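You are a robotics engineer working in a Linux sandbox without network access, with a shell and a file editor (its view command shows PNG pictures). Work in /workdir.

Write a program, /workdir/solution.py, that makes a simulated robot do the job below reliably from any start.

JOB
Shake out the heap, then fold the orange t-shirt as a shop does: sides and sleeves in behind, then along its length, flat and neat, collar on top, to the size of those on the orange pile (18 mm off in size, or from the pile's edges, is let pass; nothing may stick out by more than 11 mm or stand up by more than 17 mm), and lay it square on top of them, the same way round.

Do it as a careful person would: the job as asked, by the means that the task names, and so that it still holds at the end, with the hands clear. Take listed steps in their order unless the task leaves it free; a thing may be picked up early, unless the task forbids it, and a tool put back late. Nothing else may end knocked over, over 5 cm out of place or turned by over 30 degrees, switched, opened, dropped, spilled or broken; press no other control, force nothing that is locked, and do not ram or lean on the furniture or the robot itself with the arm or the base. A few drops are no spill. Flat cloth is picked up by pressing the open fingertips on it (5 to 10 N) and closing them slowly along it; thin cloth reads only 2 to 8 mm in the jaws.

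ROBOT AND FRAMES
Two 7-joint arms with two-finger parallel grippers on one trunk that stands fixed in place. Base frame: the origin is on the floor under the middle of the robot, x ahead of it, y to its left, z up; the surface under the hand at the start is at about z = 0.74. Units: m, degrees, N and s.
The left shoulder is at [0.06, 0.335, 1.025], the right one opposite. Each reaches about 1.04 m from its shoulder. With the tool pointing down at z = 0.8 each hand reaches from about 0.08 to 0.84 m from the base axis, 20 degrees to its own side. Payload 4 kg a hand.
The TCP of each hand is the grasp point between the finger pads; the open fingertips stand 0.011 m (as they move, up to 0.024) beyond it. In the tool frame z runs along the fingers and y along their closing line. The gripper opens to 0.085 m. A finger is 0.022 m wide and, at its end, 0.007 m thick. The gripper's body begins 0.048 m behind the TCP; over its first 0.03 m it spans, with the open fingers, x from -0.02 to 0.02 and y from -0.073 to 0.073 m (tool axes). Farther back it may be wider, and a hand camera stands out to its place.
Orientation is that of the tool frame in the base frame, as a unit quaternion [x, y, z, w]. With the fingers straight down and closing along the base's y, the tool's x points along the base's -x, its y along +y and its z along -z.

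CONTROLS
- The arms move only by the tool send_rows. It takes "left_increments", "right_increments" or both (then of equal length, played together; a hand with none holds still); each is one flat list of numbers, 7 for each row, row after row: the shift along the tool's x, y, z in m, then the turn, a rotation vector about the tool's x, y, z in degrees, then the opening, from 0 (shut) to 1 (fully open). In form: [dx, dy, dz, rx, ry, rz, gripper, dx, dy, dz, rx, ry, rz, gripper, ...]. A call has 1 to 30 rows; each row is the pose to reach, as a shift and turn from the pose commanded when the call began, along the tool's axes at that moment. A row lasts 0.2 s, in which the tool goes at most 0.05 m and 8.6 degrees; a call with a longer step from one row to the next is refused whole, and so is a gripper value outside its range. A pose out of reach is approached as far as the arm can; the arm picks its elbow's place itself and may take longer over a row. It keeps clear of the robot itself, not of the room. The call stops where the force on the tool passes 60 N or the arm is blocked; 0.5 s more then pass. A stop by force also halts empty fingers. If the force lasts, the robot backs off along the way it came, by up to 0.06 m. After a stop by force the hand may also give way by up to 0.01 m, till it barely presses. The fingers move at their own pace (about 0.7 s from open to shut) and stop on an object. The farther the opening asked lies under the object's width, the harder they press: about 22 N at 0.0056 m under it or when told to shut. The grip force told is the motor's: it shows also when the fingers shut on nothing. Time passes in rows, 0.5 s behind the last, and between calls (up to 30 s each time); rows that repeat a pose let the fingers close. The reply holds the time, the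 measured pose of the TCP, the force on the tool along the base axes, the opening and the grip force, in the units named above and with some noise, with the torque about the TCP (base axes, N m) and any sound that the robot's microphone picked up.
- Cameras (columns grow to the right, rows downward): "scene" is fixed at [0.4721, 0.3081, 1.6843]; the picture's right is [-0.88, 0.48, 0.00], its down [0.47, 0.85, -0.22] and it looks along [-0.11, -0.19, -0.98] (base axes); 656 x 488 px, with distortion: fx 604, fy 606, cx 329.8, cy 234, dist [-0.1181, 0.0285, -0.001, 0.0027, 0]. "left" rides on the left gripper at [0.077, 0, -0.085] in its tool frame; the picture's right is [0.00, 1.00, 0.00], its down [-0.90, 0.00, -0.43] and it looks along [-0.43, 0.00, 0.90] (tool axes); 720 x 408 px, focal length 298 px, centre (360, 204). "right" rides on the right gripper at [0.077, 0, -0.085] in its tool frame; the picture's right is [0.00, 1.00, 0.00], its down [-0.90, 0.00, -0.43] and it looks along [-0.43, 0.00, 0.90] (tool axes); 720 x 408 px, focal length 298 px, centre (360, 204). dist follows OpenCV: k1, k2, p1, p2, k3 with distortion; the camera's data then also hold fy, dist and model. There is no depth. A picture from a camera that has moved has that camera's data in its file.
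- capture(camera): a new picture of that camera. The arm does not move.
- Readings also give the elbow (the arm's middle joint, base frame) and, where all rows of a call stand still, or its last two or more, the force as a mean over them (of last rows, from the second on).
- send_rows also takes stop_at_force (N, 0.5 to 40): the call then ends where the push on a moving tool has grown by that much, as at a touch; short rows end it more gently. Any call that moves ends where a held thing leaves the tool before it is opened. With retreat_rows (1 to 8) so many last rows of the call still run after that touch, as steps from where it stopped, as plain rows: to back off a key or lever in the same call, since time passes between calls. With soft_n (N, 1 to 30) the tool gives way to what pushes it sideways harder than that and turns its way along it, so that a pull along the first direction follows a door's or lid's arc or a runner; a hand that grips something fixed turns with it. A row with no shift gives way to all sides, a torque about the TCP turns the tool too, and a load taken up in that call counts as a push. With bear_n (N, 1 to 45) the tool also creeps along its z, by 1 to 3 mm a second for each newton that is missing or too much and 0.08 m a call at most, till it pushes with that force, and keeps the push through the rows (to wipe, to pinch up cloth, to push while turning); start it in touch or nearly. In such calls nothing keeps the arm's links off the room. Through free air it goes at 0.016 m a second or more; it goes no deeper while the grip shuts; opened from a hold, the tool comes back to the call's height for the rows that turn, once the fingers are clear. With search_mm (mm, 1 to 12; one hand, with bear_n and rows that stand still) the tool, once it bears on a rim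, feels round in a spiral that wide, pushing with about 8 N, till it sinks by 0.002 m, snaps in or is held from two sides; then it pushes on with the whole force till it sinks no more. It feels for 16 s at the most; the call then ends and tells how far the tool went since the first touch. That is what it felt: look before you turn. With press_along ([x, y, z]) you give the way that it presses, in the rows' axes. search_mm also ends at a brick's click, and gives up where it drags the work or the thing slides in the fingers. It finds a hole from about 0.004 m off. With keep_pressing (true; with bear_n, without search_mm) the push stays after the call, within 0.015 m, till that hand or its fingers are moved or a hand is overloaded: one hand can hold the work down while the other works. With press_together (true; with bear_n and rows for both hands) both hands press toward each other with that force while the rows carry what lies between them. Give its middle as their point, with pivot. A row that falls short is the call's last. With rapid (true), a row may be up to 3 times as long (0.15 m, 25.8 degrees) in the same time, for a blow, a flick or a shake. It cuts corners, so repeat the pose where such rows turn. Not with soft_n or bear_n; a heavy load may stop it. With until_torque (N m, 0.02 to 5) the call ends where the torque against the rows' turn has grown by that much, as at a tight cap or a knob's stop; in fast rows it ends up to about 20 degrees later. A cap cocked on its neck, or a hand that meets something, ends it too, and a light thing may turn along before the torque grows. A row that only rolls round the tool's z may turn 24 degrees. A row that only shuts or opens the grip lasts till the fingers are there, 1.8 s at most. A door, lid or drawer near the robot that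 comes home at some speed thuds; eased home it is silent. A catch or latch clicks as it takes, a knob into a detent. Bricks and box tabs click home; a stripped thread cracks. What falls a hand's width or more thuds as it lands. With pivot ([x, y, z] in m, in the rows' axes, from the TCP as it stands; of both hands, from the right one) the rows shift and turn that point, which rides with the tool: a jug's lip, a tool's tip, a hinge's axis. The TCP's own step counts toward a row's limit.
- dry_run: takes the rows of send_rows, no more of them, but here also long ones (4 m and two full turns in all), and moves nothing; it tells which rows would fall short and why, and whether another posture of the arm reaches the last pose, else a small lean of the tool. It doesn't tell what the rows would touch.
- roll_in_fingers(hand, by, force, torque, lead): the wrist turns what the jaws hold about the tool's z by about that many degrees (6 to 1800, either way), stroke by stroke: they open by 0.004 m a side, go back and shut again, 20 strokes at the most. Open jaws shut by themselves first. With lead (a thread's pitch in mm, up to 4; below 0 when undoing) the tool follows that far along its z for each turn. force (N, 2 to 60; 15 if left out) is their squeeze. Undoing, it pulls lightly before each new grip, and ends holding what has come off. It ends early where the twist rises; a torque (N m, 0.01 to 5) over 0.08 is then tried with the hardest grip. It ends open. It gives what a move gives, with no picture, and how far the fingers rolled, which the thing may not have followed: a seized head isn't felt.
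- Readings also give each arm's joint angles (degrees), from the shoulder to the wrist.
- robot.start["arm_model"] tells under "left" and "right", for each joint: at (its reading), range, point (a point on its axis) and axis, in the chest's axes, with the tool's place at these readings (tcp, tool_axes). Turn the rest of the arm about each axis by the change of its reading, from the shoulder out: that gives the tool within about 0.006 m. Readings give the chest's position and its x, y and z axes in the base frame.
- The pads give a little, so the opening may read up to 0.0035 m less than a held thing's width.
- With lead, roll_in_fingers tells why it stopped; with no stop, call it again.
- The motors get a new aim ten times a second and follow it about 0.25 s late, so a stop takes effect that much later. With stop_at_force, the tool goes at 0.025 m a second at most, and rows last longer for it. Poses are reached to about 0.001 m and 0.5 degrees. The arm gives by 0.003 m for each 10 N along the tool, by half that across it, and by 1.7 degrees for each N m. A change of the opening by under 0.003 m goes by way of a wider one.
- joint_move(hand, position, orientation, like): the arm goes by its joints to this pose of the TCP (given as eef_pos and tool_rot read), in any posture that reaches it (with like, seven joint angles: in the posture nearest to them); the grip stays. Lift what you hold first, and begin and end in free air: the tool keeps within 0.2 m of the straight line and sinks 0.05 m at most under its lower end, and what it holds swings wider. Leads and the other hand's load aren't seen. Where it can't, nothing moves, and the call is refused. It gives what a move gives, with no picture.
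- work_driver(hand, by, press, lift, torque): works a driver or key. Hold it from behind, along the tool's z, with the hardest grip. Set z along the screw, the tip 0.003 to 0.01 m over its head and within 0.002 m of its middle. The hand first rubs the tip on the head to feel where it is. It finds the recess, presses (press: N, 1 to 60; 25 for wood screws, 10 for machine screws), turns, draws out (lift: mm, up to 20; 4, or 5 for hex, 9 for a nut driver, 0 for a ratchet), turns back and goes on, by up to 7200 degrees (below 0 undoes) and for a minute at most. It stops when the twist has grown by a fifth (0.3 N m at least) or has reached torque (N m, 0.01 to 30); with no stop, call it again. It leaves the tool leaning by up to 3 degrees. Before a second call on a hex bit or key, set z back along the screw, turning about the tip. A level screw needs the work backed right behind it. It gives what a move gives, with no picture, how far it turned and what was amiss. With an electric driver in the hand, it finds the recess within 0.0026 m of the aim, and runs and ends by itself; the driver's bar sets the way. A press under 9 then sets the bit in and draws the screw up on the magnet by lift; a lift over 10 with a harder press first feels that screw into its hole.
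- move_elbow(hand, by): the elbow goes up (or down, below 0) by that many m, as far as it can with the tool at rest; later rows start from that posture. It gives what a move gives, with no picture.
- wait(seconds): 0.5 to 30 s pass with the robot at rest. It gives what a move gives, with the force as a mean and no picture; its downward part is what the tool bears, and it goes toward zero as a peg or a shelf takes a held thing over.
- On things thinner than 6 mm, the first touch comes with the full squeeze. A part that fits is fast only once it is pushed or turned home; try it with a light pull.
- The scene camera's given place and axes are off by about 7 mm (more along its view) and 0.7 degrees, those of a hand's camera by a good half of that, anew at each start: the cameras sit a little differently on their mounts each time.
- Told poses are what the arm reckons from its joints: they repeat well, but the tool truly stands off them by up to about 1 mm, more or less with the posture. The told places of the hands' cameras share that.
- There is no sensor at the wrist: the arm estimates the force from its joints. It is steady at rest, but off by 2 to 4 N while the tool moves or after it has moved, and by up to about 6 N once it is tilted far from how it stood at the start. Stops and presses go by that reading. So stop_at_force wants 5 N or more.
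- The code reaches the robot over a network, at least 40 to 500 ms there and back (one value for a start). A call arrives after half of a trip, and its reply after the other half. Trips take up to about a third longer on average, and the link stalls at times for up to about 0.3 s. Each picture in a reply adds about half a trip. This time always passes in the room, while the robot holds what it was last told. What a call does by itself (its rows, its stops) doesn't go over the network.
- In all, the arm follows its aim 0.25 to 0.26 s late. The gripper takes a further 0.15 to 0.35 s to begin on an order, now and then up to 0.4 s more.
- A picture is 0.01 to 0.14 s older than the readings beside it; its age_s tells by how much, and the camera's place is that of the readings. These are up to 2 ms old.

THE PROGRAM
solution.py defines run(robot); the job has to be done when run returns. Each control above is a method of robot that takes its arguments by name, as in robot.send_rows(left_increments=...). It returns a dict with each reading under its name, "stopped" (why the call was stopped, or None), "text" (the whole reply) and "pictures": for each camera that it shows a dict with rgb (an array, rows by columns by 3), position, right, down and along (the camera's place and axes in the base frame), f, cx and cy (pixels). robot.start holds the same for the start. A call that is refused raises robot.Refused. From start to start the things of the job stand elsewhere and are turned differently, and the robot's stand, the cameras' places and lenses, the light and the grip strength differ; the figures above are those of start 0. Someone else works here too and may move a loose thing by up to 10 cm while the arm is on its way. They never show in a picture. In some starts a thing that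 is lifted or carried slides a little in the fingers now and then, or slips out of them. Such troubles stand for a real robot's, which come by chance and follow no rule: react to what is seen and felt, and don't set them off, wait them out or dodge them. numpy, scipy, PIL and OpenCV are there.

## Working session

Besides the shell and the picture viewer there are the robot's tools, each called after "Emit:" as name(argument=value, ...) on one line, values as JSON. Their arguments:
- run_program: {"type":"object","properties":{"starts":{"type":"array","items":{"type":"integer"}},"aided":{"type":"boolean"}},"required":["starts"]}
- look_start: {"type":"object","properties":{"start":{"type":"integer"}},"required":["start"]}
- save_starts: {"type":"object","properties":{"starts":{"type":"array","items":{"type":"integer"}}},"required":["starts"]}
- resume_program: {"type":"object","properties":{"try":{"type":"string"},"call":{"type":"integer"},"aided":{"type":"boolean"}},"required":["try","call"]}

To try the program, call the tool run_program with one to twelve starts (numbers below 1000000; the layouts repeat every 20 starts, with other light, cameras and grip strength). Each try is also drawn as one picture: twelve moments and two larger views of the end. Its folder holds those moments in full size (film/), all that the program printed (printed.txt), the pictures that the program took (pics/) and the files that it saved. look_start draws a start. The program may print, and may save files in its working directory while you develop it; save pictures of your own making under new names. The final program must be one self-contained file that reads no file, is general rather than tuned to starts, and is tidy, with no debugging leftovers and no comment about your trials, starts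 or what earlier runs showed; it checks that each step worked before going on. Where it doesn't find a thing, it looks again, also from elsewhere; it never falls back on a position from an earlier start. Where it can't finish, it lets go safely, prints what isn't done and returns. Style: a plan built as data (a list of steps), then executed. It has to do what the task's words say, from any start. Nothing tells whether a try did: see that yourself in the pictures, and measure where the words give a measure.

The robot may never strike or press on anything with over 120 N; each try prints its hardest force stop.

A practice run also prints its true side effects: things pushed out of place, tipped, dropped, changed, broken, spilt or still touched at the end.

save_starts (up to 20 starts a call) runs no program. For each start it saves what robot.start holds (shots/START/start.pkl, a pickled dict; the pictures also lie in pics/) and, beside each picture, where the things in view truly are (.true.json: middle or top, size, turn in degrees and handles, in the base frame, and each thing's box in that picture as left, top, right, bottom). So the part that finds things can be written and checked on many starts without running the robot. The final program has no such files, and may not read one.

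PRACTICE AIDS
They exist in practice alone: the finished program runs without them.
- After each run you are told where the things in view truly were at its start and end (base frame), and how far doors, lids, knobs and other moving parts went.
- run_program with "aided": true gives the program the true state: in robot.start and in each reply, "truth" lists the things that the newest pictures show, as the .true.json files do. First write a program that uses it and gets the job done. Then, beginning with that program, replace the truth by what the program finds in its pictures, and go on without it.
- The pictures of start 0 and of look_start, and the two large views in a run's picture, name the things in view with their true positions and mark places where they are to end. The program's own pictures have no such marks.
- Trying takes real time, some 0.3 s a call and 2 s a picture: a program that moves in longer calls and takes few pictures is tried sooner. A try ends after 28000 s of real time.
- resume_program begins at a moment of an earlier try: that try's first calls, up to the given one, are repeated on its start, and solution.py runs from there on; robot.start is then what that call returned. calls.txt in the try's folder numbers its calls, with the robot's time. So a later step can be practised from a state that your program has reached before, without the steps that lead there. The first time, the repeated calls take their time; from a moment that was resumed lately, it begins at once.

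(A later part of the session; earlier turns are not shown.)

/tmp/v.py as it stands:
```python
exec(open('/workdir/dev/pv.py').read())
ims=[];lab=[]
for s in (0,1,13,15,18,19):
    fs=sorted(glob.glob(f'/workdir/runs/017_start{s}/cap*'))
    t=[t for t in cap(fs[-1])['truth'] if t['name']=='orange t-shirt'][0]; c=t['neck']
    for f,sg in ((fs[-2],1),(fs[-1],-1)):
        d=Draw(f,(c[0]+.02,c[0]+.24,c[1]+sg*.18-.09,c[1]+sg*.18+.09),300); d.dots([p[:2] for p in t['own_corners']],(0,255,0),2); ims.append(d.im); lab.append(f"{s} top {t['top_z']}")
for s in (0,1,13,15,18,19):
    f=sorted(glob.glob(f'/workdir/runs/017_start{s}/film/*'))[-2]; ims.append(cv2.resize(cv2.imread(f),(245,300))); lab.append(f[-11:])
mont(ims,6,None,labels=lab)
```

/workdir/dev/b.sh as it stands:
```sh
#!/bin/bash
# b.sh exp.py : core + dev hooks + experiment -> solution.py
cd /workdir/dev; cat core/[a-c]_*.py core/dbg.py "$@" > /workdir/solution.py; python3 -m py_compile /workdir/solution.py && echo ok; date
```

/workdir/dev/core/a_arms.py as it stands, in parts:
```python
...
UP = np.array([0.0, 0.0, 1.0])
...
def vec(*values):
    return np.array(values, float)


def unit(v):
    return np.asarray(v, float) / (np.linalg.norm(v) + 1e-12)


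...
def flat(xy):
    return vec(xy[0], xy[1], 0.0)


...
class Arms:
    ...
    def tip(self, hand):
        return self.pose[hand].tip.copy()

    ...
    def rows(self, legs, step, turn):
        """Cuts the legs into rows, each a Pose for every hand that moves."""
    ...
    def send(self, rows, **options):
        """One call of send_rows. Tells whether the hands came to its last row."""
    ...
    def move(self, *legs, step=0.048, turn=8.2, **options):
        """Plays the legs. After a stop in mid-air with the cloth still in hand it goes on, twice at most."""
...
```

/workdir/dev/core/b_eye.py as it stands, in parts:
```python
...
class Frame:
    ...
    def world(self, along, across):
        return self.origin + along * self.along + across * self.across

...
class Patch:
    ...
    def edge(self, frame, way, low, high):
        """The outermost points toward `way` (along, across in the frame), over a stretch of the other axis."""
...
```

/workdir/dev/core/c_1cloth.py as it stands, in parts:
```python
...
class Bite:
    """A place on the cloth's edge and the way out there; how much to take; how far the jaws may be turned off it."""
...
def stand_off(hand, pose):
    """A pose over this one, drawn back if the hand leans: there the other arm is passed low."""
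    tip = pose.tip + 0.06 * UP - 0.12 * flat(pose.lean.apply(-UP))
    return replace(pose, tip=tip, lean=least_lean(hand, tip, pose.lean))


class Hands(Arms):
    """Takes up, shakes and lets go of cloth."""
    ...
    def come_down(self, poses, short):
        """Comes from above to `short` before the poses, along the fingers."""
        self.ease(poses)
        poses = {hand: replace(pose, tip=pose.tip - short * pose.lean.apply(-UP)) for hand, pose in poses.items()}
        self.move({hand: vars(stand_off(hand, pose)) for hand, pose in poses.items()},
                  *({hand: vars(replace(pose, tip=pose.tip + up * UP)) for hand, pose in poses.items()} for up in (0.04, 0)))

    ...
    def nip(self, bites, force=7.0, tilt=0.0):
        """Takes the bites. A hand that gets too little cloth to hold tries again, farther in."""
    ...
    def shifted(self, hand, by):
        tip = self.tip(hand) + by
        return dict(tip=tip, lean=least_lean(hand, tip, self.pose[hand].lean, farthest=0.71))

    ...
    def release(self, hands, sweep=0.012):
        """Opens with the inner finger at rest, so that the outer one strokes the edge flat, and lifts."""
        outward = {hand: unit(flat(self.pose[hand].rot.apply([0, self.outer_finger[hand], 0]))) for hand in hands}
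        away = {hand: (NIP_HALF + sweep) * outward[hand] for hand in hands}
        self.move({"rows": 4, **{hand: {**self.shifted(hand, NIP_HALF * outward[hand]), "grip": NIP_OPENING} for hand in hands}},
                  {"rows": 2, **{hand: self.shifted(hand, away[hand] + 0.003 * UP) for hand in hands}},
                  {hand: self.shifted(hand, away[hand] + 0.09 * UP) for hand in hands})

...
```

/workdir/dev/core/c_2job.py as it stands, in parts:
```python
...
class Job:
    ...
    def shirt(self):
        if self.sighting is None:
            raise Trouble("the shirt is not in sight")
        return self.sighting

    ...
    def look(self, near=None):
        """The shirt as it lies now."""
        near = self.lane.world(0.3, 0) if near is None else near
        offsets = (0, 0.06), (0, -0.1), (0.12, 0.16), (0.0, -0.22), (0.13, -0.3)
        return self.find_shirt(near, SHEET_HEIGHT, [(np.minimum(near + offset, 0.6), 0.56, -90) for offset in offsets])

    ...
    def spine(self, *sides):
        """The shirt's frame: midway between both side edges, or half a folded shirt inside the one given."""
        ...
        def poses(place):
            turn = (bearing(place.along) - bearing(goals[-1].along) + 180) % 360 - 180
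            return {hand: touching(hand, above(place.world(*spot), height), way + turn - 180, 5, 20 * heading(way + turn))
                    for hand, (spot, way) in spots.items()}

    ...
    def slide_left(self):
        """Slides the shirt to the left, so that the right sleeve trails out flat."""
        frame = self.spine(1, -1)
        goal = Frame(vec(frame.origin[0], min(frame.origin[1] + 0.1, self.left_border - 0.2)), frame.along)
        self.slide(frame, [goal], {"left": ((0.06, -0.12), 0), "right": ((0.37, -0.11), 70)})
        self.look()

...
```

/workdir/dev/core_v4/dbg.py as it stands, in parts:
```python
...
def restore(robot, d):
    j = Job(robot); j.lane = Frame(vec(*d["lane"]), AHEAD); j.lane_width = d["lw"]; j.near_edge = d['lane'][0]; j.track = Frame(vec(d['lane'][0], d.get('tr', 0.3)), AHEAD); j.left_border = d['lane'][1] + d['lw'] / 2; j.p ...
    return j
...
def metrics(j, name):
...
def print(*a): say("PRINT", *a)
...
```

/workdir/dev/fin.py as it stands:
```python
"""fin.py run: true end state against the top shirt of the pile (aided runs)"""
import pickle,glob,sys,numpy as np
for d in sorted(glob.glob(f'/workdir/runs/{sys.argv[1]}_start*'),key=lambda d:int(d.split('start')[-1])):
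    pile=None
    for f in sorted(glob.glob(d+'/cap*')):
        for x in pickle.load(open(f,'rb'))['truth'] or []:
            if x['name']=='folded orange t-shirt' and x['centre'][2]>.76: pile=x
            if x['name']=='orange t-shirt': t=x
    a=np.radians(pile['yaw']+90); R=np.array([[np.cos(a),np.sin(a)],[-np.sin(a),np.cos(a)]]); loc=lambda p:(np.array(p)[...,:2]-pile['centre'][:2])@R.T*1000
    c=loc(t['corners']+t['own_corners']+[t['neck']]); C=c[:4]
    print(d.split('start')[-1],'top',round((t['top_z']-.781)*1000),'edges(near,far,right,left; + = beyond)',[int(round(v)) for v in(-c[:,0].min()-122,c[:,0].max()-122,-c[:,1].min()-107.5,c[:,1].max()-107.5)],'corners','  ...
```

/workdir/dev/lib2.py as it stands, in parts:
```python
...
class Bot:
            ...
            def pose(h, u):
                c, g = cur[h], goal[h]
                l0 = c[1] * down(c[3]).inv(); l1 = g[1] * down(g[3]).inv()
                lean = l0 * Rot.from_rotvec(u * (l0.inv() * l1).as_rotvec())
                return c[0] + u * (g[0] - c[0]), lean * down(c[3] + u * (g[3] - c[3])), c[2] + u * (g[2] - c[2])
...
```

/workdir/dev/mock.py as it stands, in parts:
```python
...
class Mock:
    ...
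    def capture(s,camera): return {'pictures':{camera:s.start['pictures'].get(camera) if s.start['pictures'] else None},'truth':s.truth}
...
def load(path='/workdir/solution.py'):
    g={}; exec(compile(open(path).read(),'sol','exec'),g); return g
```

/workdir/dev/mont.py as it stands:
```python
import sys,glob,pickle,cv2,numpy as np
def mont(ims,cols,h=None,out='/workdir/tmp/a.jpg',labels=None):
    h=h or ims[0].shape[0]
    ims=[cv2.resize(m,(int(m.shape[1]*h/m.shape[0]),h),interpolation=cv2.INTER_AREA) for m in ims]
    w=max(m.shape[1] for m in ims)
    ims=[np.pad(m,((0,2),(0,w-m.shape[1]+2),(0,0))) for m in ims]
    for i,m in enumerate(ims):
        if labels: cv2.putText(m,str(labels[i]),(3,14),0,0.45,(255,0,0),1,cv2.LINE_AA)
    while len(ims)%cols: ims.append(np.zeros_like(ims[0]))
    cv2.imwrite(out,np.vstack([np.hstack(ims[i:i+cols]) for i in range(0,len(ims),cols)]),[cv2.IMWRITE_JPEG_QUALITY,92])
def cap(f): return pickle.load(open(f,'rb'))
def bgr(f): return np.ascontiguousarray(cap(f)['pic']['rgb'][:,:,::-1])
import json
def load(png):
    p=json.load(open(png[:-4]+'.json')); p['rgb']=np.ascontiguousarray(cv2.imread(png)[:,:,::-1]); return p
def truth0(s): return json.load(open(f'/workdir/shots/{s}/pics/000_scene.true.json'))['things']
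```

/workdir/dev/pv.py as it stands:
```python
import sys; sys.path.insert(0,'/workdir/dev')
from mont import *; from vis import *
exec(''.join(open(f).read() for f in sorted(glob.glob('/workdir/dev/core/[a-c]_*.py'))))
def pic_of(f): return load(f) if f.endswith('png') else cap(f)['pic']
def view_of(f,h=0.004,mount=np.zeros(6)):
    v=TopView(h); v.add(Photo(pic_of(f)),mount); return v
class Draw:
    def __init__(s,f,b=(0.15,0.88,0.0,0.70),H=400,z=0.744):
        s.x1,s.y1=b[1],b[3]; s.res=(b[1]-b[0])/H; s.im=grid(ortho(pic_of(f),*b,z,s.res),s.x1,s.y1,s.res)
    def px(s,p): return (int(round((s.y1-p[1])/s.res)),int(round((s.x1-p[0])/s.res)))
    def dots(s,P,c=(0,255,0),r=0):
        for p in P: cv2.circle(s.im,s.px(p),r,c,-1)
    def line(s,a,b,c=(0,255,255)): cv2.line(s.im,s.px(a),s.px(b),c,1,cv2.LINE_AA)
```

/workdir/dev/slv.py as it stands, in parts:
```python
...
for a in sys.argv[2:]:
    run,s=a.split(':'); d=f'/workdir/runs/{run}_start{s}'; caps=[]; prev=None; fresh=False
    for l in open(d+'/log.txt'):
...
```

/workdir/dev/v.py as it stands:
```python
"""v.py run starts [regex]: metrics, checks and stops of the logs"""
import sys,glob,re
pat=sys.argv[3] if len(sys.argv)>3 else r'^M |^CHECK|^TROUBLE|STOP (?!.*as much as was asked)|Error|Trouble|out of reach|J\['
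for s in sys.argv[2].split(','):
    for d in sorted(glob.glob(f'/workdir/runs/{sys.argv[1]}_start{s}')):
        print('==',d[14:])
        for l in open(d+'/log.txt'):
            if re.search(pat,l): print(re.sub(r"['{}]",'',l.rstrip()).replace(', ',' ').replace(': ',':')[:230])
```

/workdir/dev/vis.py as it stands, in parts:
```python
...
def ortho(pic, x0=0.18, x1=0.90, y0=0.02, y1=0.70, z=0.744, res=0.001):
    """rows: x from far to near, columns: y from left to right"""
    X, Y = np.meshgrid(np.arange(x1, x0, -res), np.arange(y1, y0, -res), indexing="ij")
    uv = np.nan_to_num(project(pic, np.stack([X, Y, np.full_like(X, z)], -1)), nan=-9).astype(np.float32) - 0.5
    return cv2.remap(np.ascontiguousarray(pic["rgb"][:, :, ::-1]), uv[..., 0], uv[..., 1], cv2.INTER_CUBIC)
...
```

View /workdir/tmp/a.jpg

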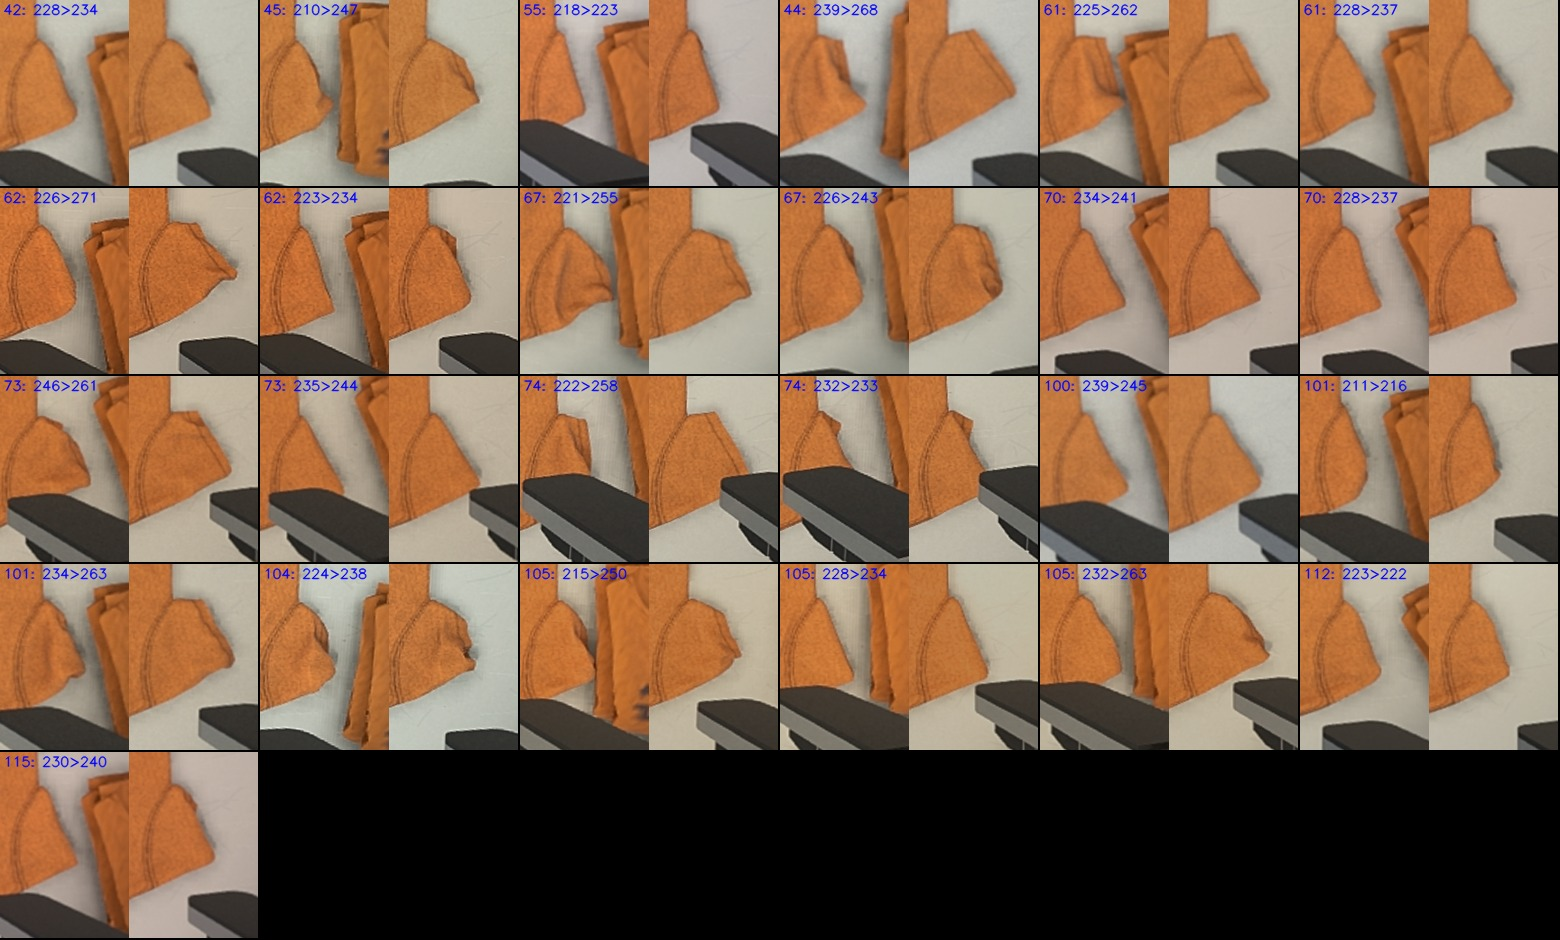

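```bash
cd /workdir/dev; for s in 052_start42 052_start55 052_start47 052_start45 054_start70 054_start67; do echo == $s; grep -m4 "STEP slide_left\|STEP slide_aslant\|STEP fold_left" ../runs/$s/log.txt; grep STATE ../runs/$s/log.txt | sed -n 2p; done; grep -A8 -m1 "STEP slide_left" ../runs/052_start42/log.txt | cut -c1-200; sed -n 55,66p ../runs/052_start42/calls.txt | cut -c1-150
python3 slv.py -1 052:42 052:45 052:47 052:44 052:48 052:49 054:62 054:67 054:73 054:78 055:118 055:114 055:115 055:100 055:101
```

```text
== 052_start42
STEP slide_left call 132 t 310
STEP slide_aslant call 146 t 350
STEP fold_left call 159 t 381
STATE {'tr': 0.297, 'lane': [0.206, 0.342], 'lw': 0.584, 'pile': [0.3871, -0.0676], 'pa': [0.9899, 0.1414], 'ps': [0.2317, 0.2085], 'mount': [-0.003, 0.00198, 0.00055, 0.00093, 0.01174, -0.00395]}
== 052_start55
STEP slide_left call 200 t 476
STEP slide_aslant call 216 t 514
STEP fold_left call 229 t 541
STATE {'tr': 0.291, 'lane': [0.222, 0.336], 'lw': 0.596, 'pile': [0.3993, -0.0746], 'pa': [0.9864, 0.1644], 'ps': [0.2305, 0.2068], 'mount': [-0.00098, 0.00565, -0.00695, 0.00399, -0.00715, -0.00781]}
== 052_start47
STEP slide_left call 67 t 137
STEP slide_aslant call 82 t 173
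STEP fold_left call 95 t 202
STATE {'tr': 0.301, 'lane': [0.206, 0.346], 'lw': 0.584, 'pile': [0.4358, -0.0553], 'pa': [0.9975, 0.0712], 'ps': [0.2331, 0.2112], 'mount': [0.00185, 0.00231, 0.00216, -0.00137, 0.00378, -0.00389]}
== 052_start45
STEP slide_left call 68 t 140
STEP slide_aslant call 84 t 179
STEP fold_left call 94 t 201
STATE {'tr': 0.303, 'lane': [0.206, 0.348], 'lw': 0.58, 'pile': [0.436, -0.051], 'pa': [1.0, -0.0], 'ps': [0.234, 0.208], 'mount': [0.00202, 0.0049, 0.00025, 0.00403, 0.00324, -0.00553]}
== 054_start70
STEP slide_left call 112 t 265
STEP slide_aslant call 128 t 305
STEP fold_left call 142 t 336
STEP slide_left call 266 t 662
STATE {'tr': 0.347, 'lane': [0.21, 0.371], 'lw': 0.518, 'pile': [0.419, -0.027], 'pa': [0.9487, 0.3162], 'ps': [0.2322, 0.2094], 'mount': [0.00085, -0.00292, 0.00266, 0.0004, -0.0031, 0.0022]}
== 054_start67
STEP slide_left call 66 t 136
STEP slide_aslant call 80 t 173
STEP fold_left call 93 t 198
STEP slide_left call 262 t 618
STATE {'tr': 0.303, 'lane': [0.204, 0.348], 'lw': 0.572, 'pile': [0.4296, -0.054], 'pa': [0.9981, 0.0624], 'ps': [0.2353, 0.213], 'mount': [0.00197, -0.00117, 0.00716, 0.00692, 0.0032, -0.00485]}
STEP slide_left call 132 t 310
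#133 r1883 t316 slide/slide/come_down L[0.714, 0.417, 0.775] w25.9 F1 R[0.403, 0.402, 0.776] w25.6 F2 
#134 r1897 t319 slide_left/slide/slide L[0.72, 0.417, 0.768] w25.9 F11 R[0.407, 0.411, 0.767] w25.6 F12 
#135 r1907 t321 slide_left/slide/slide L[0.72, 0.515, 0.768] w26.4 F9 R[0.405, 0.503, 0.766] w25.6 F10 
#136 r1913 t322 slide_left/slide/slide L[0.718, 0.517, 0.841] w25.9 F2 R[0.403, 0.501, 0.834] w25.6 F2 
#137 r1914 t324 look/find_shirt/ease L[0.718, 0.517, 0.841] w25.9 F1 E[0.35, 0.47, 1.3] 
#138 r1918 t328 slide_left/look/find_shirt L[0.511, 0.347, 1.198] w84.8 F2 R[0.473, -0.26, 1.012] w38.7 F2 
#139 cap 25 left slide_left/look/find_shirt open 0.91 top 0.766
M slide_left {'o': [774, 394], 'b': 0.0, 'L': 474, 'let': 0, 1: [170, 172, 172, 217, 167, 234], -1: [172, 172, 172, 191, 154, 206], 'hem': [0, 0, 2]}
55 130.9 s send_rows
56 131.3 s capture
57 132.8 s move_elbow
58 134.5 s send_rows
59 134.9 s capture
60 136.4 s move_elbow
61 140.1 s send_rows
62 143.6 s send_rows
63 147.6 s send_rows
64 150.7 s send_rows
65 151.8 s send_rows
66 154.1 s send_rows
```

View /workdir/tmp/a.jpg

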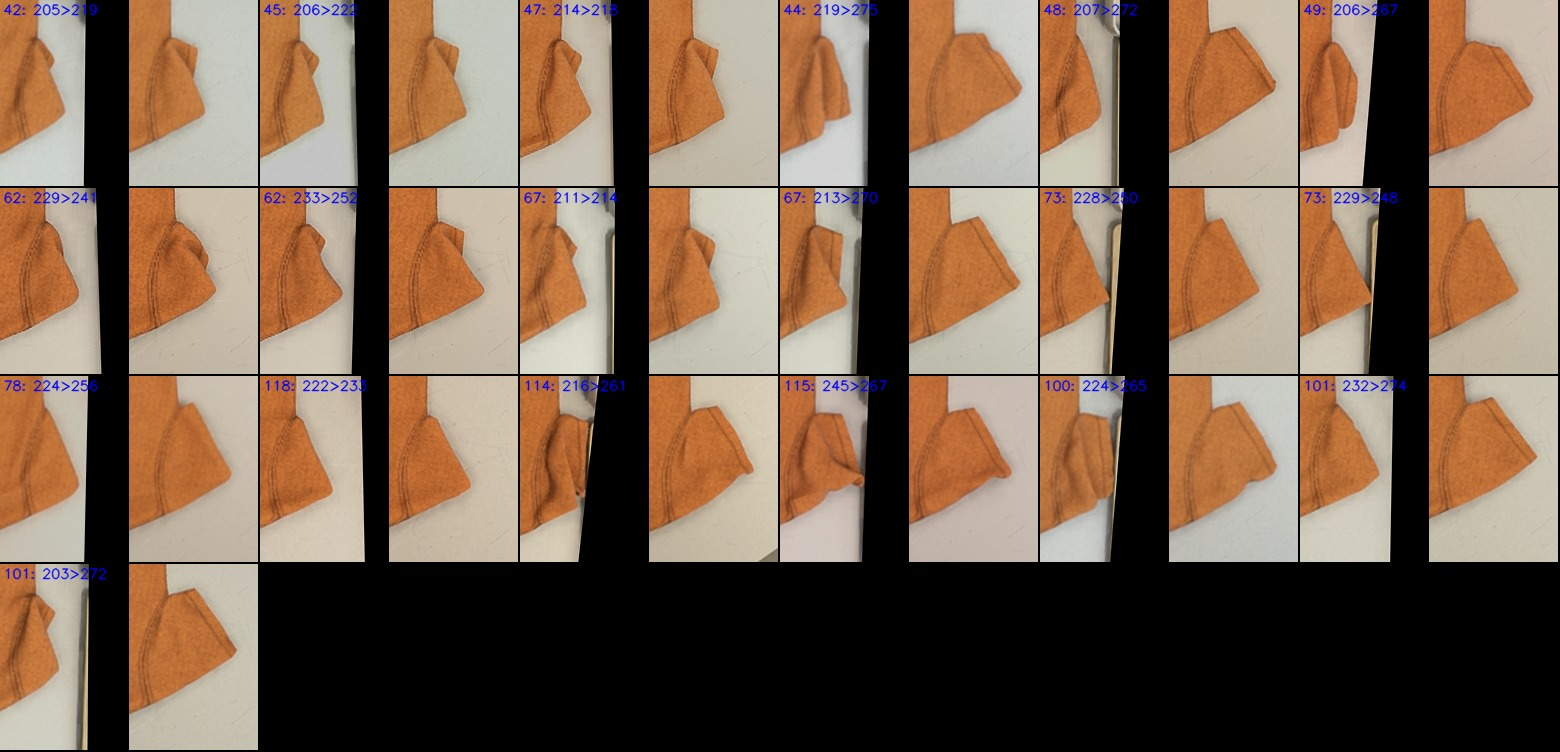

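```bash
cd /workdir/dev; for s in 055_start101 055_start112 055_start115 055_start100; do echo == $s; grep -m2 "STEP slide_left\|STEP fold_right" ../runs/$s/log.txt; grep STATE ../runs/$s/log.txt | sed -n 2p; n=$(grep -m1 "STEP slide_left" ../runs/$s/log.txt | awk '{print $4}'); grep -B9 -m1 "STEP slide_left" ../runs/$s/log.txt | grep '^#' | cut -c1-60;  sed -n "$((n-3)),$((n+12))p" ../runs/$s/calls.txt | tr '\n' ';'; echo; done; cat x14.py | head -30; cat smoke.py
```

```text
== 055_start101
STEP slide_left call 149 t 318
STEP fold_right call 156 t 333
STATE {'tr': 0.291, 'lane': [0.214, 0.336], 'lw': 0.592, 'pile': [0.3938, -0.0767], 'pa': [0.9864, 0.1644], 'ps': [0.2341, 0.2118], 'mount': [0.0, 0.0, 0.0, 0.0, 0.0, 0.0]}
#146 cap 31 left lay_flat/look/find_shirt 
#147 r74 t316 look/find_shirt/ease R[0.47, -0.26, 1.012] w38
#148 r74 t318 lay_flat/look/find_shirt L[0.528, 0.175, 1.203
#149 cap 32 left lay_flat/look/find_shirt 
146 320.6 s send_rows;147 320.7 s capture;148 321.9 s move_elbow;149 323.3 s send_rows;150 323.4 s capture;151 324.4 s move_elbow;152 326.8 s send_rows;153 326.9 s capture;154 328.1 s move_elbow;155 331.9 s send_rows;156 331.9 s capture;157 335.0 s send_rows;158 335.1 s capture;159 340.8 s send_rows;160 340.9 s capture;161 342.1 s move_elbow;
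== 055_start112
STEP slide_left call 78 t 163
STEP fold_right call 85 t 178
STATE {'tr': 0.337, 'lane': [0.21, 0.365], 'lw': 0.526, 'pile': [0.4108, -0.0546], 'pa': [0.8944, 0.4472], 'ps': [0.2372, 0.2113], 'mount': [-0.00251, -0.00218, 0.00547, 0.00881, 0.00064, -0.00055]}
#75 cap 17 left lay_flat/look/find_shirt 
#76 r43 t161 look/find_shirt/ease R[0.47, -0.26, 1.012] w38.
#77 r43 t163 lay_flat/look/find_shirt L[0.523, 0.207, 1.202]
#78 cap 18 left lay_flat/look/find_shirt 
75 164.6 s capture;76 165.8 s move_elbow;77 169.1 s send_rows;78 169.4 s capture;79 170.8 s move_elbow;80 176.4 s send_rows;81 176.6 s capture;82 177.9 s move_elbow;83 179.4 s send_rows;84 179.7 s capture;85 180.9 s move_elbow;86 185.7 s send_rows;87 189.0 s send_rows;88 192.6 s send_rows;89 193.6 s move_elbow;90 197.7 s send_rows;
== 055_start115
STEP slide_left call 102 t 221
STEP fold_right call 114 t 241
STATE {'tr': 0.297, 'lane': [0.214, 0.342], 'lw': 0.576, 'pile': [0.394, -0.0678], 'pa': [0.9864, 0.1644], 'ps': [0.2289, 0.2055], 'mount': [0.00011, -0.00016, -0.00914, 0.00127, 0.0002, -0.00492]}
#96 r56 t213 turn_face_down/lay_flat/release L[0.763, 0.473,
#97 r56 t214 look/find_shirt/ease R[0.751, 0.121, 0.859] w38
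#98 r57 t218 lay_flat/look/find_shirt L[0.517, 0.348, 1.199]
#99 cap 23 left lay_flat/look/find_shirt 
#100 r58 t219 look/find_shirt/ease R[0.47, -0.26, 1.012] w38
#101 r58 t221 lay_flat/look/find_shirt L[0.529, 0.183, 1.203
#102 cap 24 left lay_flat/look/find_shirt 
99 217.3 s send_rows;100 218.2 s send_rows;101 220.3 s send_rows;102 225.6 s send_rows;103 228.0 s send_rows;104 229.1 s move_elbow;105 233.4 s send_rows;106 233.5 s capture;107 235.9 s send_rows;108 236.0 s capture;109 240.7 s send_rows;110 243.3 s send_rows;111 246.8 s send_rows;112 249.4 s send_rows;113 255.8 s send_rows;114 258.9 s send_rows;
== 055_start100
STEP slide_left call 103 t 224
STEP fold_right call 115 t 245
STATE {'tr': 0.309, 'lane': [0.256, 0.354], 'lw': 0.56, 'pile': [0.4507, -0.0564], 'pa': [0.9848, 0.1738], 'ps': [0.2335, 0.2119], 'mount': [-0.0003, 0.0017, 0.00485, 0.00258, 0.00514, 0.00635]}
#97 r55 t216 turn_face_down/lay_flat/release L[0.79, 0.489, 
#98 r55 t218 look/find_shirt/ease R[0.777, 0.128, 0.859] w38
#99 r56 t221 lay_flat/look/find_shirt L[0.563, 0.36, 1.199] 
#100 cap 22 left lay_flat/look/find_shirt 
#101 r57 t223 look/find_shirt/ease R[0.47, -0.26, 1.012] w38
#102 r57 t224 lay_flat/look/find_shirt L[0.574, 0.195, 1.203
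#103 cap 23 left lay_flat/look/find_shirt 
100 231.5 s send_rows;101 235.6 s send_rows;102 239.0 s send_rows;103 244.6 s send_rows;104 246.8 s send_rows;105 248.5 s move_elbow;106 251.7 s send_rows;107 251.8 s capture;108 252.8 s move_elbow;109 255.2 s send_rows;110 255.3 s capture;111 261.1 s send_rows;112 263.8 s send_rows;113 265.6 s send_rows;114 267.8 s send_rows;115 271.6 s send_rows;
def pat(j, force):
    p, h = j.last_heights; spot = p[h >= np.percentile(h, 99.7)][0]; hands = j.hands
    hand = "right" if spot[1] < 0.1 else "left"
    hands.move(PARK)
    pose = replace(touching(hand, above(spot, PILE_TOP + h.max()), -130 if hand == "right" else -180, 30), grip=0.15)
    hands.come_down({hand: pose}, 0.005)
    hands.send(hands.rows([{"rows": 16, hand: {}}], 0.015, 8), bear_n=force)
    hands.move({hand: hands.shifted(hand, 0.1 * UP)})
    j.heights(j.find_folded(PILE_TOP + PACKET_RIM), PILE_TOP)
def main(robot):
    instrument(lenient_from=4, tmax=400); real_run(robot)
    j = robot.job
    if j.pile_is_covered and j.hands.reply["t"] < 680:
        say("STEP pat call", robot.calls); pat(j, 15)
"""runs solution.run on the mock, feeding it the captures of an earlier run in order"""
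import sys,os,glob; sys.path.insert(0,'/workdir/dev'); os.chdir('/workdir/tmp')
from mock import *
g=load(); m=Mock(15); m.quiet=True
caps_=iter(sorted(glob.glob('/workdir/runs/'+(sys.argv[1] if len(sys.argv)>1 else '017_start0')+'/cap*left*.pkl')))
class End(BaseException): pass
def capture(camera):
    f=next(caps_,None)
    if f is None: raise End()
    return {'pictures':{camera:pickle.load(open(f,'rb'))['pic']},'truth':None}
m.capture=capture
if os.path.exists('log.txt'): os.remove('log.txt')
try: g['run'](m)
except End: pass
if os.path.exists('log.txt'): print(''.join(l[:170] if len(l)<171 else l[:170]+'\n' for l in open('log.txt') if not l.startswith('#'))[-1800:])
```

```bash
cd /workdir/dev; for p in 101:32 112:18 115:24 100:23; do s=${p%:*}; n=${p#*:}; grep capture ../runs/055_start$s/calls.txt | sed -n ${n}p; done
cat > x18.py <<'EOF'
S112 = {'tr': 0.337, 'lane': [0.21, 0.365], 'lw': 0.526, 'pile': [0.4108, -0.0546], 'pa': [0.8944, 0.4472], 'ps': [0.2372, 0.2113], 'mount': [-0.00251, -0.00218, 0.00547, 0.00881, 0.00064, -0.00055]}
def slide_v(self, path, force=11.0, step=0.02):
    first, *others = ({hand: replace(pose, grip=0.3) for hand, pose in poses.items()} for poses in path)
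    self.come_down(first, 0.008)
    self.send(self.rows([{"rows": 10, **{hand: {} for hand in first}}], 0.015, 8), bear_n=force)
    off = {hand: self.tip(hand) - pose.tip - self.pushed_in[hand] * UP for hand, pose in first.items()}
    self.move(*({hand: vars(replace(pose, tip=pose.tip + off[hand])) for hand, pose in poses.items()} for poses in others), step=self.STEP, turn=4)
    self.move({hand: self.shifted(hand, 0.025 * UP) for hand in first},
              {hand: vars(stand_off(hand, replace(self.pose[hand], tip=self.tip(hand) + 0.025 * UP))) for hand in first})
Hands.slide = slide_v
def main(robot):
    j = restore(robot, S112); j.look(); metrics(j, "turn_face_down")
    Hands.STEP = 0.002
    j.slide_left(); metrics(j, "slide_left")
EOF
sh b.sh x18.py; python3 smoke.py 055_start112 | tail -5
```

```text
175 375.6 s capture
98 217.4 s capture
119 265.8 s capture
110 255.3 s capture
ok
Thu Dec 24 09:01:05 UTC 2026
  File "sol", line 960, in poses
  File "sol", line 506, in touching
Trouble: the right hand cannot touch the table at [0.26 0.66]
```

Emit:
resume_program(try="055_start112", call=97, aided=true)

```text
start 112: the program ran to its end; ended at 253 s after 14 calls; force stops 0; side effects: none; picture: runs/056_start112/film.png
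truly, at the start (base frame, m): orange t-shirt middle [0.444, 0.322, 0.776], its own corners (two of the hem, then the upper outer ends) [[0.371, 0.326, 0.743], [0.456, 0.344, 0.76], [0.459, 0.221, 0.741], [0.39, 0.399, 0.741]], the middle of its top edge [0.537, 0.274, 0.742], 17% lying open; folded orange t-shirt middle [0.414, -0.053, 0.771], turned -63.0 degrees; folded orange t-shirt middle [0.42, -0.045, 0.75], turned -65.0 degrees
truly, at the end (base frame, m): orange t-shirt middle [0.521, 0.43, 0.745], its own corners (two of the hem, then the upper outer ends) [[0.778, 0.593, 0.742], [0.763, 0.262, 0.752], [0.365, 0.237, 0.741], [0.389, 0.633, 0.749]], the middle of its top edge [0.313, 0.435, 0.742], 89% lying open; shirt tub middle [0.64, -0.355, 0.775], turned 0.0 degrees; folded orange t-shirt middle [0.414, -0.053, 0.771], turned -63.0 degrees; folded orange t-shirt middle [0.42, -0.045, 0.75], turned -65.0 degrees
```

```bash
cd /workdir/dev; python3 v.py 056 112 '^M |Err|Trouble'; python3 slv.py 1 056:112
```

```text
== 056_start112
M turn_face_down o:[772 339] b:-0.0 L:478 let:0 1:[165 169 169 204 169 221] -1:[171 169 171 222 152 239] hem:[-8 0 2]
M slide_left o:[772 430] b:-0.0 L:474 let:0 1:[172 172 170 204 163 220] -1:[170 172 174 210 150 222] hem:[-10 0 4]Traceback (most recent call last):
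  File "/workdir/dev/slv.py", line 19, in <module>
    im=crop(last,D['o'],D['b'])
            ^^^^
NameError: name 'last' is not defined. Did you mean: 'ast'?
```

View /workdir/tmp/a.jpg

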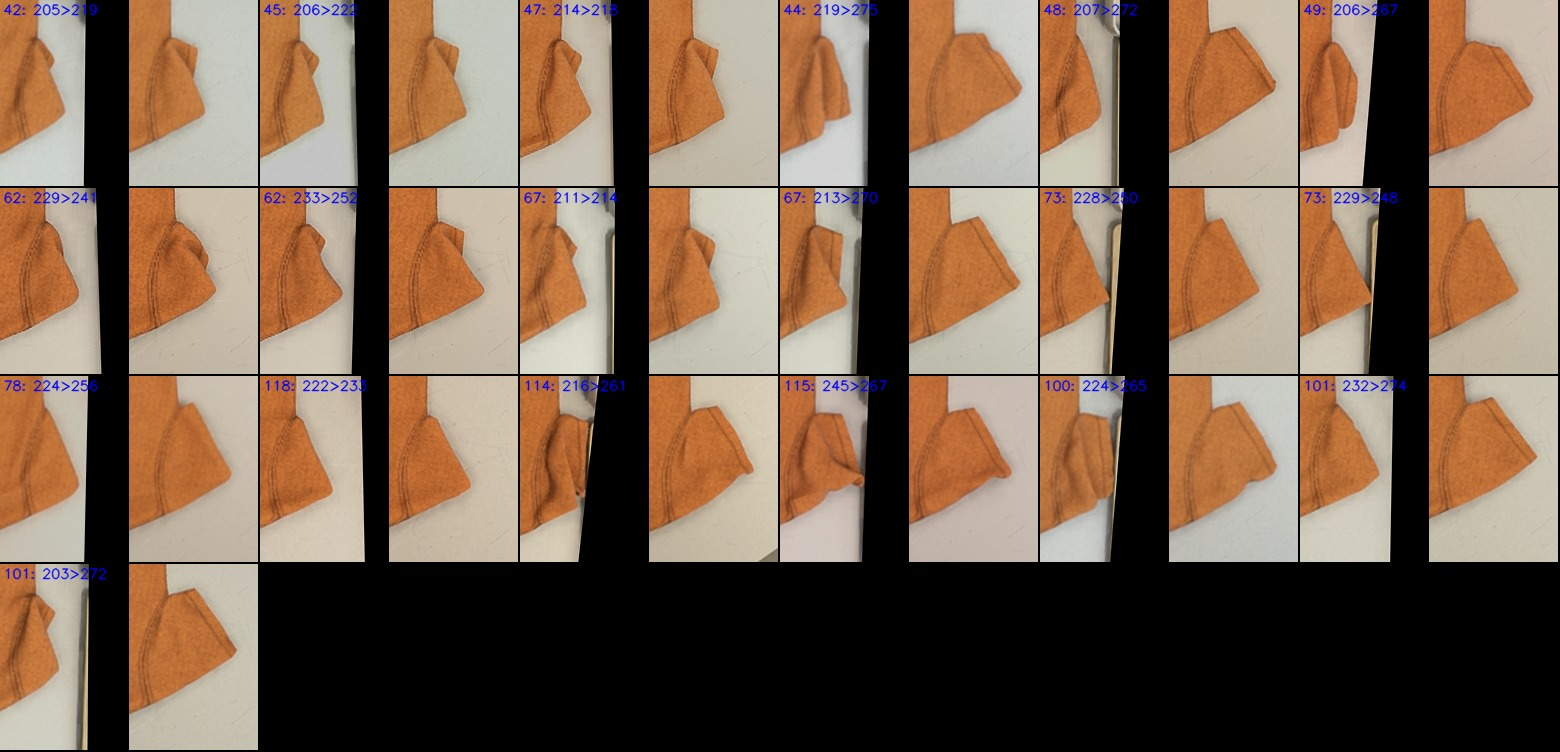

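```bash
cd /workdir/dev; for r in 052 054; do python3 fin.py $r | awk '{print $1,$3}' | while read s t; do echo "$r $s true $t mine $(grep 'M heights' ../runs/${r}_start$s/log.txt | tail -1 | cut -c10-32)"; done; done; python3 - <<'EOF'
import pickle,glob
f=sorted(glob.glob('/workdir/runs/054_start66/cap*'))[-1]
for t in pickle.load(open(f,'rb'))['truth']:
    if 'shirt' in t['name']: print(t)
EOF
```

```text
052 40 true 36 mine  [14, 27, 35, 39, 40] a
052 42 true 37 mine  [11, 25, 32, 37, 37] a
052 43 true 35 mine  [9, 23, 29, 34, 35] at
052 44 true 34 mine  [13, 24, 30, 33, 35] a
052 45 true 35 mine  [13, 28, 34, 37, 38] a
052 46 true 32 mine  [13, 23, 30, 33, 33] a
052 47 true 37 mine  [11, 23, 32, 37, 38] a
052 48 true 34 mine  [10, 22, 28, 32, 32] a
052 49 true 34 mine  [10, 19, 27, 31, 32] a
052 52 true 34 mine  [14, 24, 31, 33, 34] a
052 53 true 37 mine  [13, 24, 32, 36, 37] a
052 55 true 36 mine  [15, 26, 36, 40, 41] a
054 61 true 39 mine  [9, 23, 32, 38, 39] su
054 62 true 37 mine  [11, 25, 34, 39, 39] s
054 66 true 34 mine  [10, 22, 28, 32, 33] s
054 67 true 37 mine  [9, 24, 32, 37, 37] su
054 70 true 39 mine  [10, 22, 31, 37, 37] s
054 71 true -14 mine 
054 73 true 38 mine  [13, 26, 34, 40, 41] s
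054 74 true 32 mine  [15, 25, 32, 35, 35] s
054 76 true -16 mine  [15, 27, 38, 44, 45] s
054 77 true 35 mine  [11, 23, 32, 35, 36] s
054 78 true -16 mine  [13, 23, 35, 37, 38] s
054 79 true 36 mine  [19, 28, 35, 40, 40] s
{'name': 'orange t-shirt', 'centre': [0.348, -0.073, 0.793], 'corners': [[0.244, 0.033, 0.798], [0.249, -0.177, 0.804], [0.471, -0.186, 0.776], [0.491, 0.025, 0.782]], 'top_z': 0.815, 'own_corners': [[0.486, -0.028, 0.796], [0.467, -0.118, 0.787], [0.333, -0.065, 0.79], [0.295, -0.097, 0.786]], 'lies_open': 0.29, 'neck': [0.467, -0.053, 0.789]}
{'name': 'folded orange t-shirt', 'centre': [0.366, -0.069, 0.771], 'size': [0.215, 0.244, 0.021], 'yaw': -87.0, 'tilt': 0, 'foot_top_z': [0.761, 0.781]}
{'name': 'shirt tub', 'centre': [0.638, -0.354, 0.775], 'size': [0.31, 0.24, 0.07], 'yaw': 0.0, 'tilt': 0, 'foot_top_z': [0.74, 0.81]}
{'name': 'folded orange t-shirt', 'centre': [0.376, -0.063, 0.75], 'size': [0.215, 0.244, 0.021], 'yaw': -90.0, 'tilt': 0, 'foot_top_z': [0.738, 0.762]}
```

```bash
cd /workdir/dev; sed -i 's/caps=\[\]; prev=None; fresh=False/caps=[]; prev=None; fresh=True/' slv.py
cat > x19.py <<'EOF'
S112 = {'tr': 0.337, 'lane': [0.21, 0.365], 'lw': 0.526, 'pile': [0.4108, -0.0546], 'pa': [0.8944, 0.4472], 'ps': [0.2372, 0.2113], 'mount': [-0.00251, -0.00218, 0.00547, 0.00881, 0.00064, -0.00055]}
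def free_sleeve(j, hand, side, at=0.165, up=0.08, inward=0.05):
    hands, frame = j.hands, j.spine(1, -1)
    along = np.median(j.shirt.edge(frame, vec(1, 0), side * at - 0.01, side * at + 0.01)[:, 0])
    hands.nip({hand: Bite(frame.world(along, side * at), unit(frame.along + 0.4 * side * frame.across), 0.024, 25)}, force=9, tilt=5)
    inw = -side * flat(frame.across)
    legs = [{hand: hands.shifted(hand, up * UP + 0.01 * inw)}, {"rows": 3}]
    down = {hand: hands.shifted(hand, 0.008 * UP + inward * inw)}
    hands.move(*legs)
    j.robot.capture(camera="scene"); j.robot.capture(camera="right")
    hands.move(down, step=0.02)
    hands.release([hand])
def main(robot):
    j = restore(robot, S112); j.look(); metrics(j, "turn_face_down")
    f = j.spine(1, -1); keep = j.sighting
    free_sleeve(j, "right", 1)
    j.look(); metrics(j, "slide_left"); metrics(j, "turn_face_down")
    j.slide_left(); metrics(j, "slide_left")
EOF
sh b.sh x19.py; cat > smk.py <<'EOF'
"""smk.py file... : runs solution.run on the mock, feeding it these captures again and again"""
import sys,os,glob,itertools; sys.path.insert(0,'/workdir/dev'); os.chdir('/workdir/tmp')
from mock import *
g=load(); m=Mock(15); m.quiet=True
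caps_=itertools.cycle([glob.glob('/workdir/runs/'+a)[0] for a in sys.argv[1:]])
m.capture=lambda camera: {'pictures':{camera:pickle.load(open(next(caps_),'rb'))['pic']} if camera=='left' else {camera:None},'truth':None}
if os.path.exists('log.txt'): os.remove('log.txt')
g['run'](m)
print(''.join(l[:170] if len(l)<171 else l[:170]+'\n' for l in open('log.txt'))[-3000:])
EOF
ls ../runs/056_start112/cap*; python3 smk.py '056_start112/cap_001*' '056_start112/cap_002*' | tail -30
```

```text
ok
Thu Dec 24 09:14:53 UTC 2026
../runs/056_start112/cap_001_left_find_shirt.pkl
../runs/056_start112/cap_002_left_find_shirt.pkl
../runs/056_start112/cap_003_left_find_shirt.pkl
#2 cap 1 left look/find_shirt 
#3 r0 t5 look/find_shirt/ease R[0.47, -0.26, 1.012] w38.2 F0 E[0.18, -0.29, 1.43] 
#4 r0 t7 look/find_shirt L[0.523, 0.207, 1.202] w85.0 F0 R[0.47, -0.26, 1.012] w38.3 F0 
#5 cap 2 left look/find_shirt 
M turn_face_down {'o': [772, 339], 'b': -0.0, 'L': 478, 'let': 0, 1: [165, 169, 169, 204, 169, 221], -1: [171, 169, 171, 222, 152, 239], 'hem': [-8, 0, 2]}
#6 r1 t10 nip/pinch/come_down R[0.343, 0.175, 0.774] w38.3 F0 
#7 r1 t13 free_sleeve/nip/pinch R[0.361, 0.182, 0.774] w4.0 F0 
#8 r1 t15 free_sleeve R[0.36, 0.192, 0.857] w4.0 F0 
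#9 cap 3 scene free_sleeve 
#10 cap 4 right free_sleeve 
#11 r1 t16 free_sleeve R[0.361, 0.232, 0.782] w4.0 F0 
#12 r1 t19 free_sleeve/release R[0.332, 0.22, 0.872] w38.3 F0 
#13 r1 t22 look/find_shirt L[0.512, 0.371, 1.199] w85.0 F0 R[0.47, -0.26, 1.012] w38.3 F0 
#14 cap 5 left look/find_shirt 
#15 r1 t23 look/find_shirt L[0.523, 0.207, 1.202] w85.0 F0 R[0.47, -0.26, 1.012] w38.3 F0 
#16 cap 6 left look/find_shirt 
M slide_left {'o': [772, 339], 'b': -0.0, 'L': 478, 'let': 0, 1: [165, 169, 169, 204, 169, 221], -1: [171, 169, 171, 222, 152, 239], 'hem': [-8, 0, 2]}
M turn_face_down {'o': [772, 339], 'b': -0.0, 'L': 478, 'let': 0, 1: [165, 169, 169, 204, 169, 221], -1: [171, 169, 171, 222, 152, 239], 'hem': [-8, 0, 2]}
#17 r1 t27 slide/slide/come_down L[0.712, 0.459, 0.776] w25.5 F0 R[0.4, 0.443, 0.775] w25.5 F0 
#18 r2 t30 slide_left/slide/slide L[0.712, 0.459, 0.776] w25.5 F0 R[0.4, 0.443, 0.775] w25.5 F0 
#19 r2 t32 slide_left/slide/slide L[0.711, 0.548, 0.776] w25.5 F0 R[0.397, 0.523, 0.773] w25.5 F0 
#20 r2 t33 slide_left/slide/slide L[0.67, 0.548, 0.861] w25.5 F0 R[0.365, 0.435, 0.858] w25.5 F0 J[-12, -3, 17] 
#21 r2 t35 look/find_shirt/ease L[0.67, 0.548, 0.861] w25.5 F0 E[0.32, 0.46, 1.33] 
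#22 r2 t39 slide_left/look/find_shirt L[0.512, 0.371, 1.199] w85.0 F0 R[0.47, -0.26, 1.012] w38.3 F0 
#23 cap 7 left slide_left/look/find_shirt 
#24 r2 t40 look/find_shirt/ease L[0.512, 0.371, 1.199] w85.0 F0 E[0.2, 0.31, 1.42] 
#25 r2 t42 slide_left/look/find_shirt L[0.523, 0.207, 1.202] w85.0 F0 R[0.47, -0.26, 1.012] w38.3 F0 
#26 cap 8 left slide_left/look/find_shirt 
M slide_left {'o': [772, 339], 'b': -0.0, 'L': 478, 'let': 0, 1: [165, 169, 169, 204, 169, 221], -1: [171, 169, 171, 222, 152, 239], 'hem': [-8, 0, 2]}
```

Emit:
resume_program(try="055_start112", call=97, aided=true)

```text
start 112: the program ran to its end; ended at 266 s after 27 calls; force stops 0; side effects: none; picture: runs/057_start112/film.png
truly, at the start (base frame, m): orange t-shirt middle [0.444, 0.322, 0.776], its own corners (two of the hem, then the upper outer ends) [[0.371, 0.326, 0.743], [0.456, 0.344, 0.76], [0.459, 0.221, 0.741], [0.39, 0.399, 0.741]], the middle of its top edge [0.537, 0.274, 0.742], 17% lying open; folded orange t-shirt middle [0.414, -0.053, 0.771], turned -63.0 degrees; folded orange t-shirt middle [0.42, -0.045, 0.75], turned -65.0 degrees
truly, at the end (base frame, m): orange t-shirt middle [0.523, 0.428, 0.745], its own corners (two of the hem, then the upper outer ends) [[0.778, 0.595, 0.742], [0.765, 0.261, 0.752], [0.392, 0.181, 0.742], [0.391, 0.634, 0.75]], the middle of its top edge [0.314, 0.436, 0.742], 91% lying open; shirt tub middle [0.64, -0.355, 0.775], turned 0.0 degrees; folded orange t-shirt middle [0.414, -0.053, 0.771], turned -63.0 degrees; folded orange t-shirt middle [0.42, -0.045, 0.75], turned -65.0 degrees
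```

```bash
cd /workdir/dev; python3 v.py 057 112 '^M |Err|Trouble|free_sleeve'; cat > al.py <<'EOF'
"""al.py run start box : all left captures (ortho) + others raw"""
exec(open('/workdir/dev/pv.py').read())
b=tuple(map(float,sys.argv[3].split(','))); ims=[];lab=[]; H=int(sys.argv[4]) if len(sys.argv)>4 else 300
for f in sorted(glob.glob(f'/workdir/runs/{sys.argv[1]}_start{sys.argv[2]}/cap*')):
    if '_right_' in f: im=bgr(f)[:,130:590]
    else: im=ortho(pic_of(f),*b,0.746,(b[1]-b[0])/H)
    ims.append(im); lab.append(f.split('/')[-1][4:7])
mont(ims,min(5,len(ims)),H,labels=lab)
EOF
python3 al.py 057 112 0.25,0.58,0.05,0.42
```

```text
== 057_start112
M turn_face_down o:[772 339] b:-0.0 L:478 let:0 1:[165 169 169 203 169 221] -1:[171 169 171 222 152 239] hem:[-8 0 2]
#8 r18 t231 free_sleeve/nip/pinch R[0.362 0.185 0.766] w2.4 F9
#9 r24 t233 free_sleeve R[0.362 0.194 0.842] w2.4 F3
#10 cap 3 scene free_sleeve open 0.88 top 0.838
#11 cap 4 right free_sleeve open 0.88 top 0.838
#12 r32 t236 free_sleeve R[0.361 0.236 0.773] w2.4 F3
#13 r39 t238 free_sleeve/release R[0.332 0.224 0.864] w37.9 F3
M slide_left o:[772 337] b:-0.6 L:476 let:0 1:[164 169 166 191 139 201] -1:[173 169 170 218 151 237] hem:[-5 0 1]
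M turn_face_down o:[772 337] b:-0.6 L:476 let:0 1:[164 169 166 191 139 201] -1:[173 169 170 218 151 237] hem:[-5 0 1]
M slide_left o:[772 430] b:-0.0 L:474 let:0 1:[172 172 171 234 166 252] -1:[170 172 174 210 150 222] hem:[-10 0 4]
```

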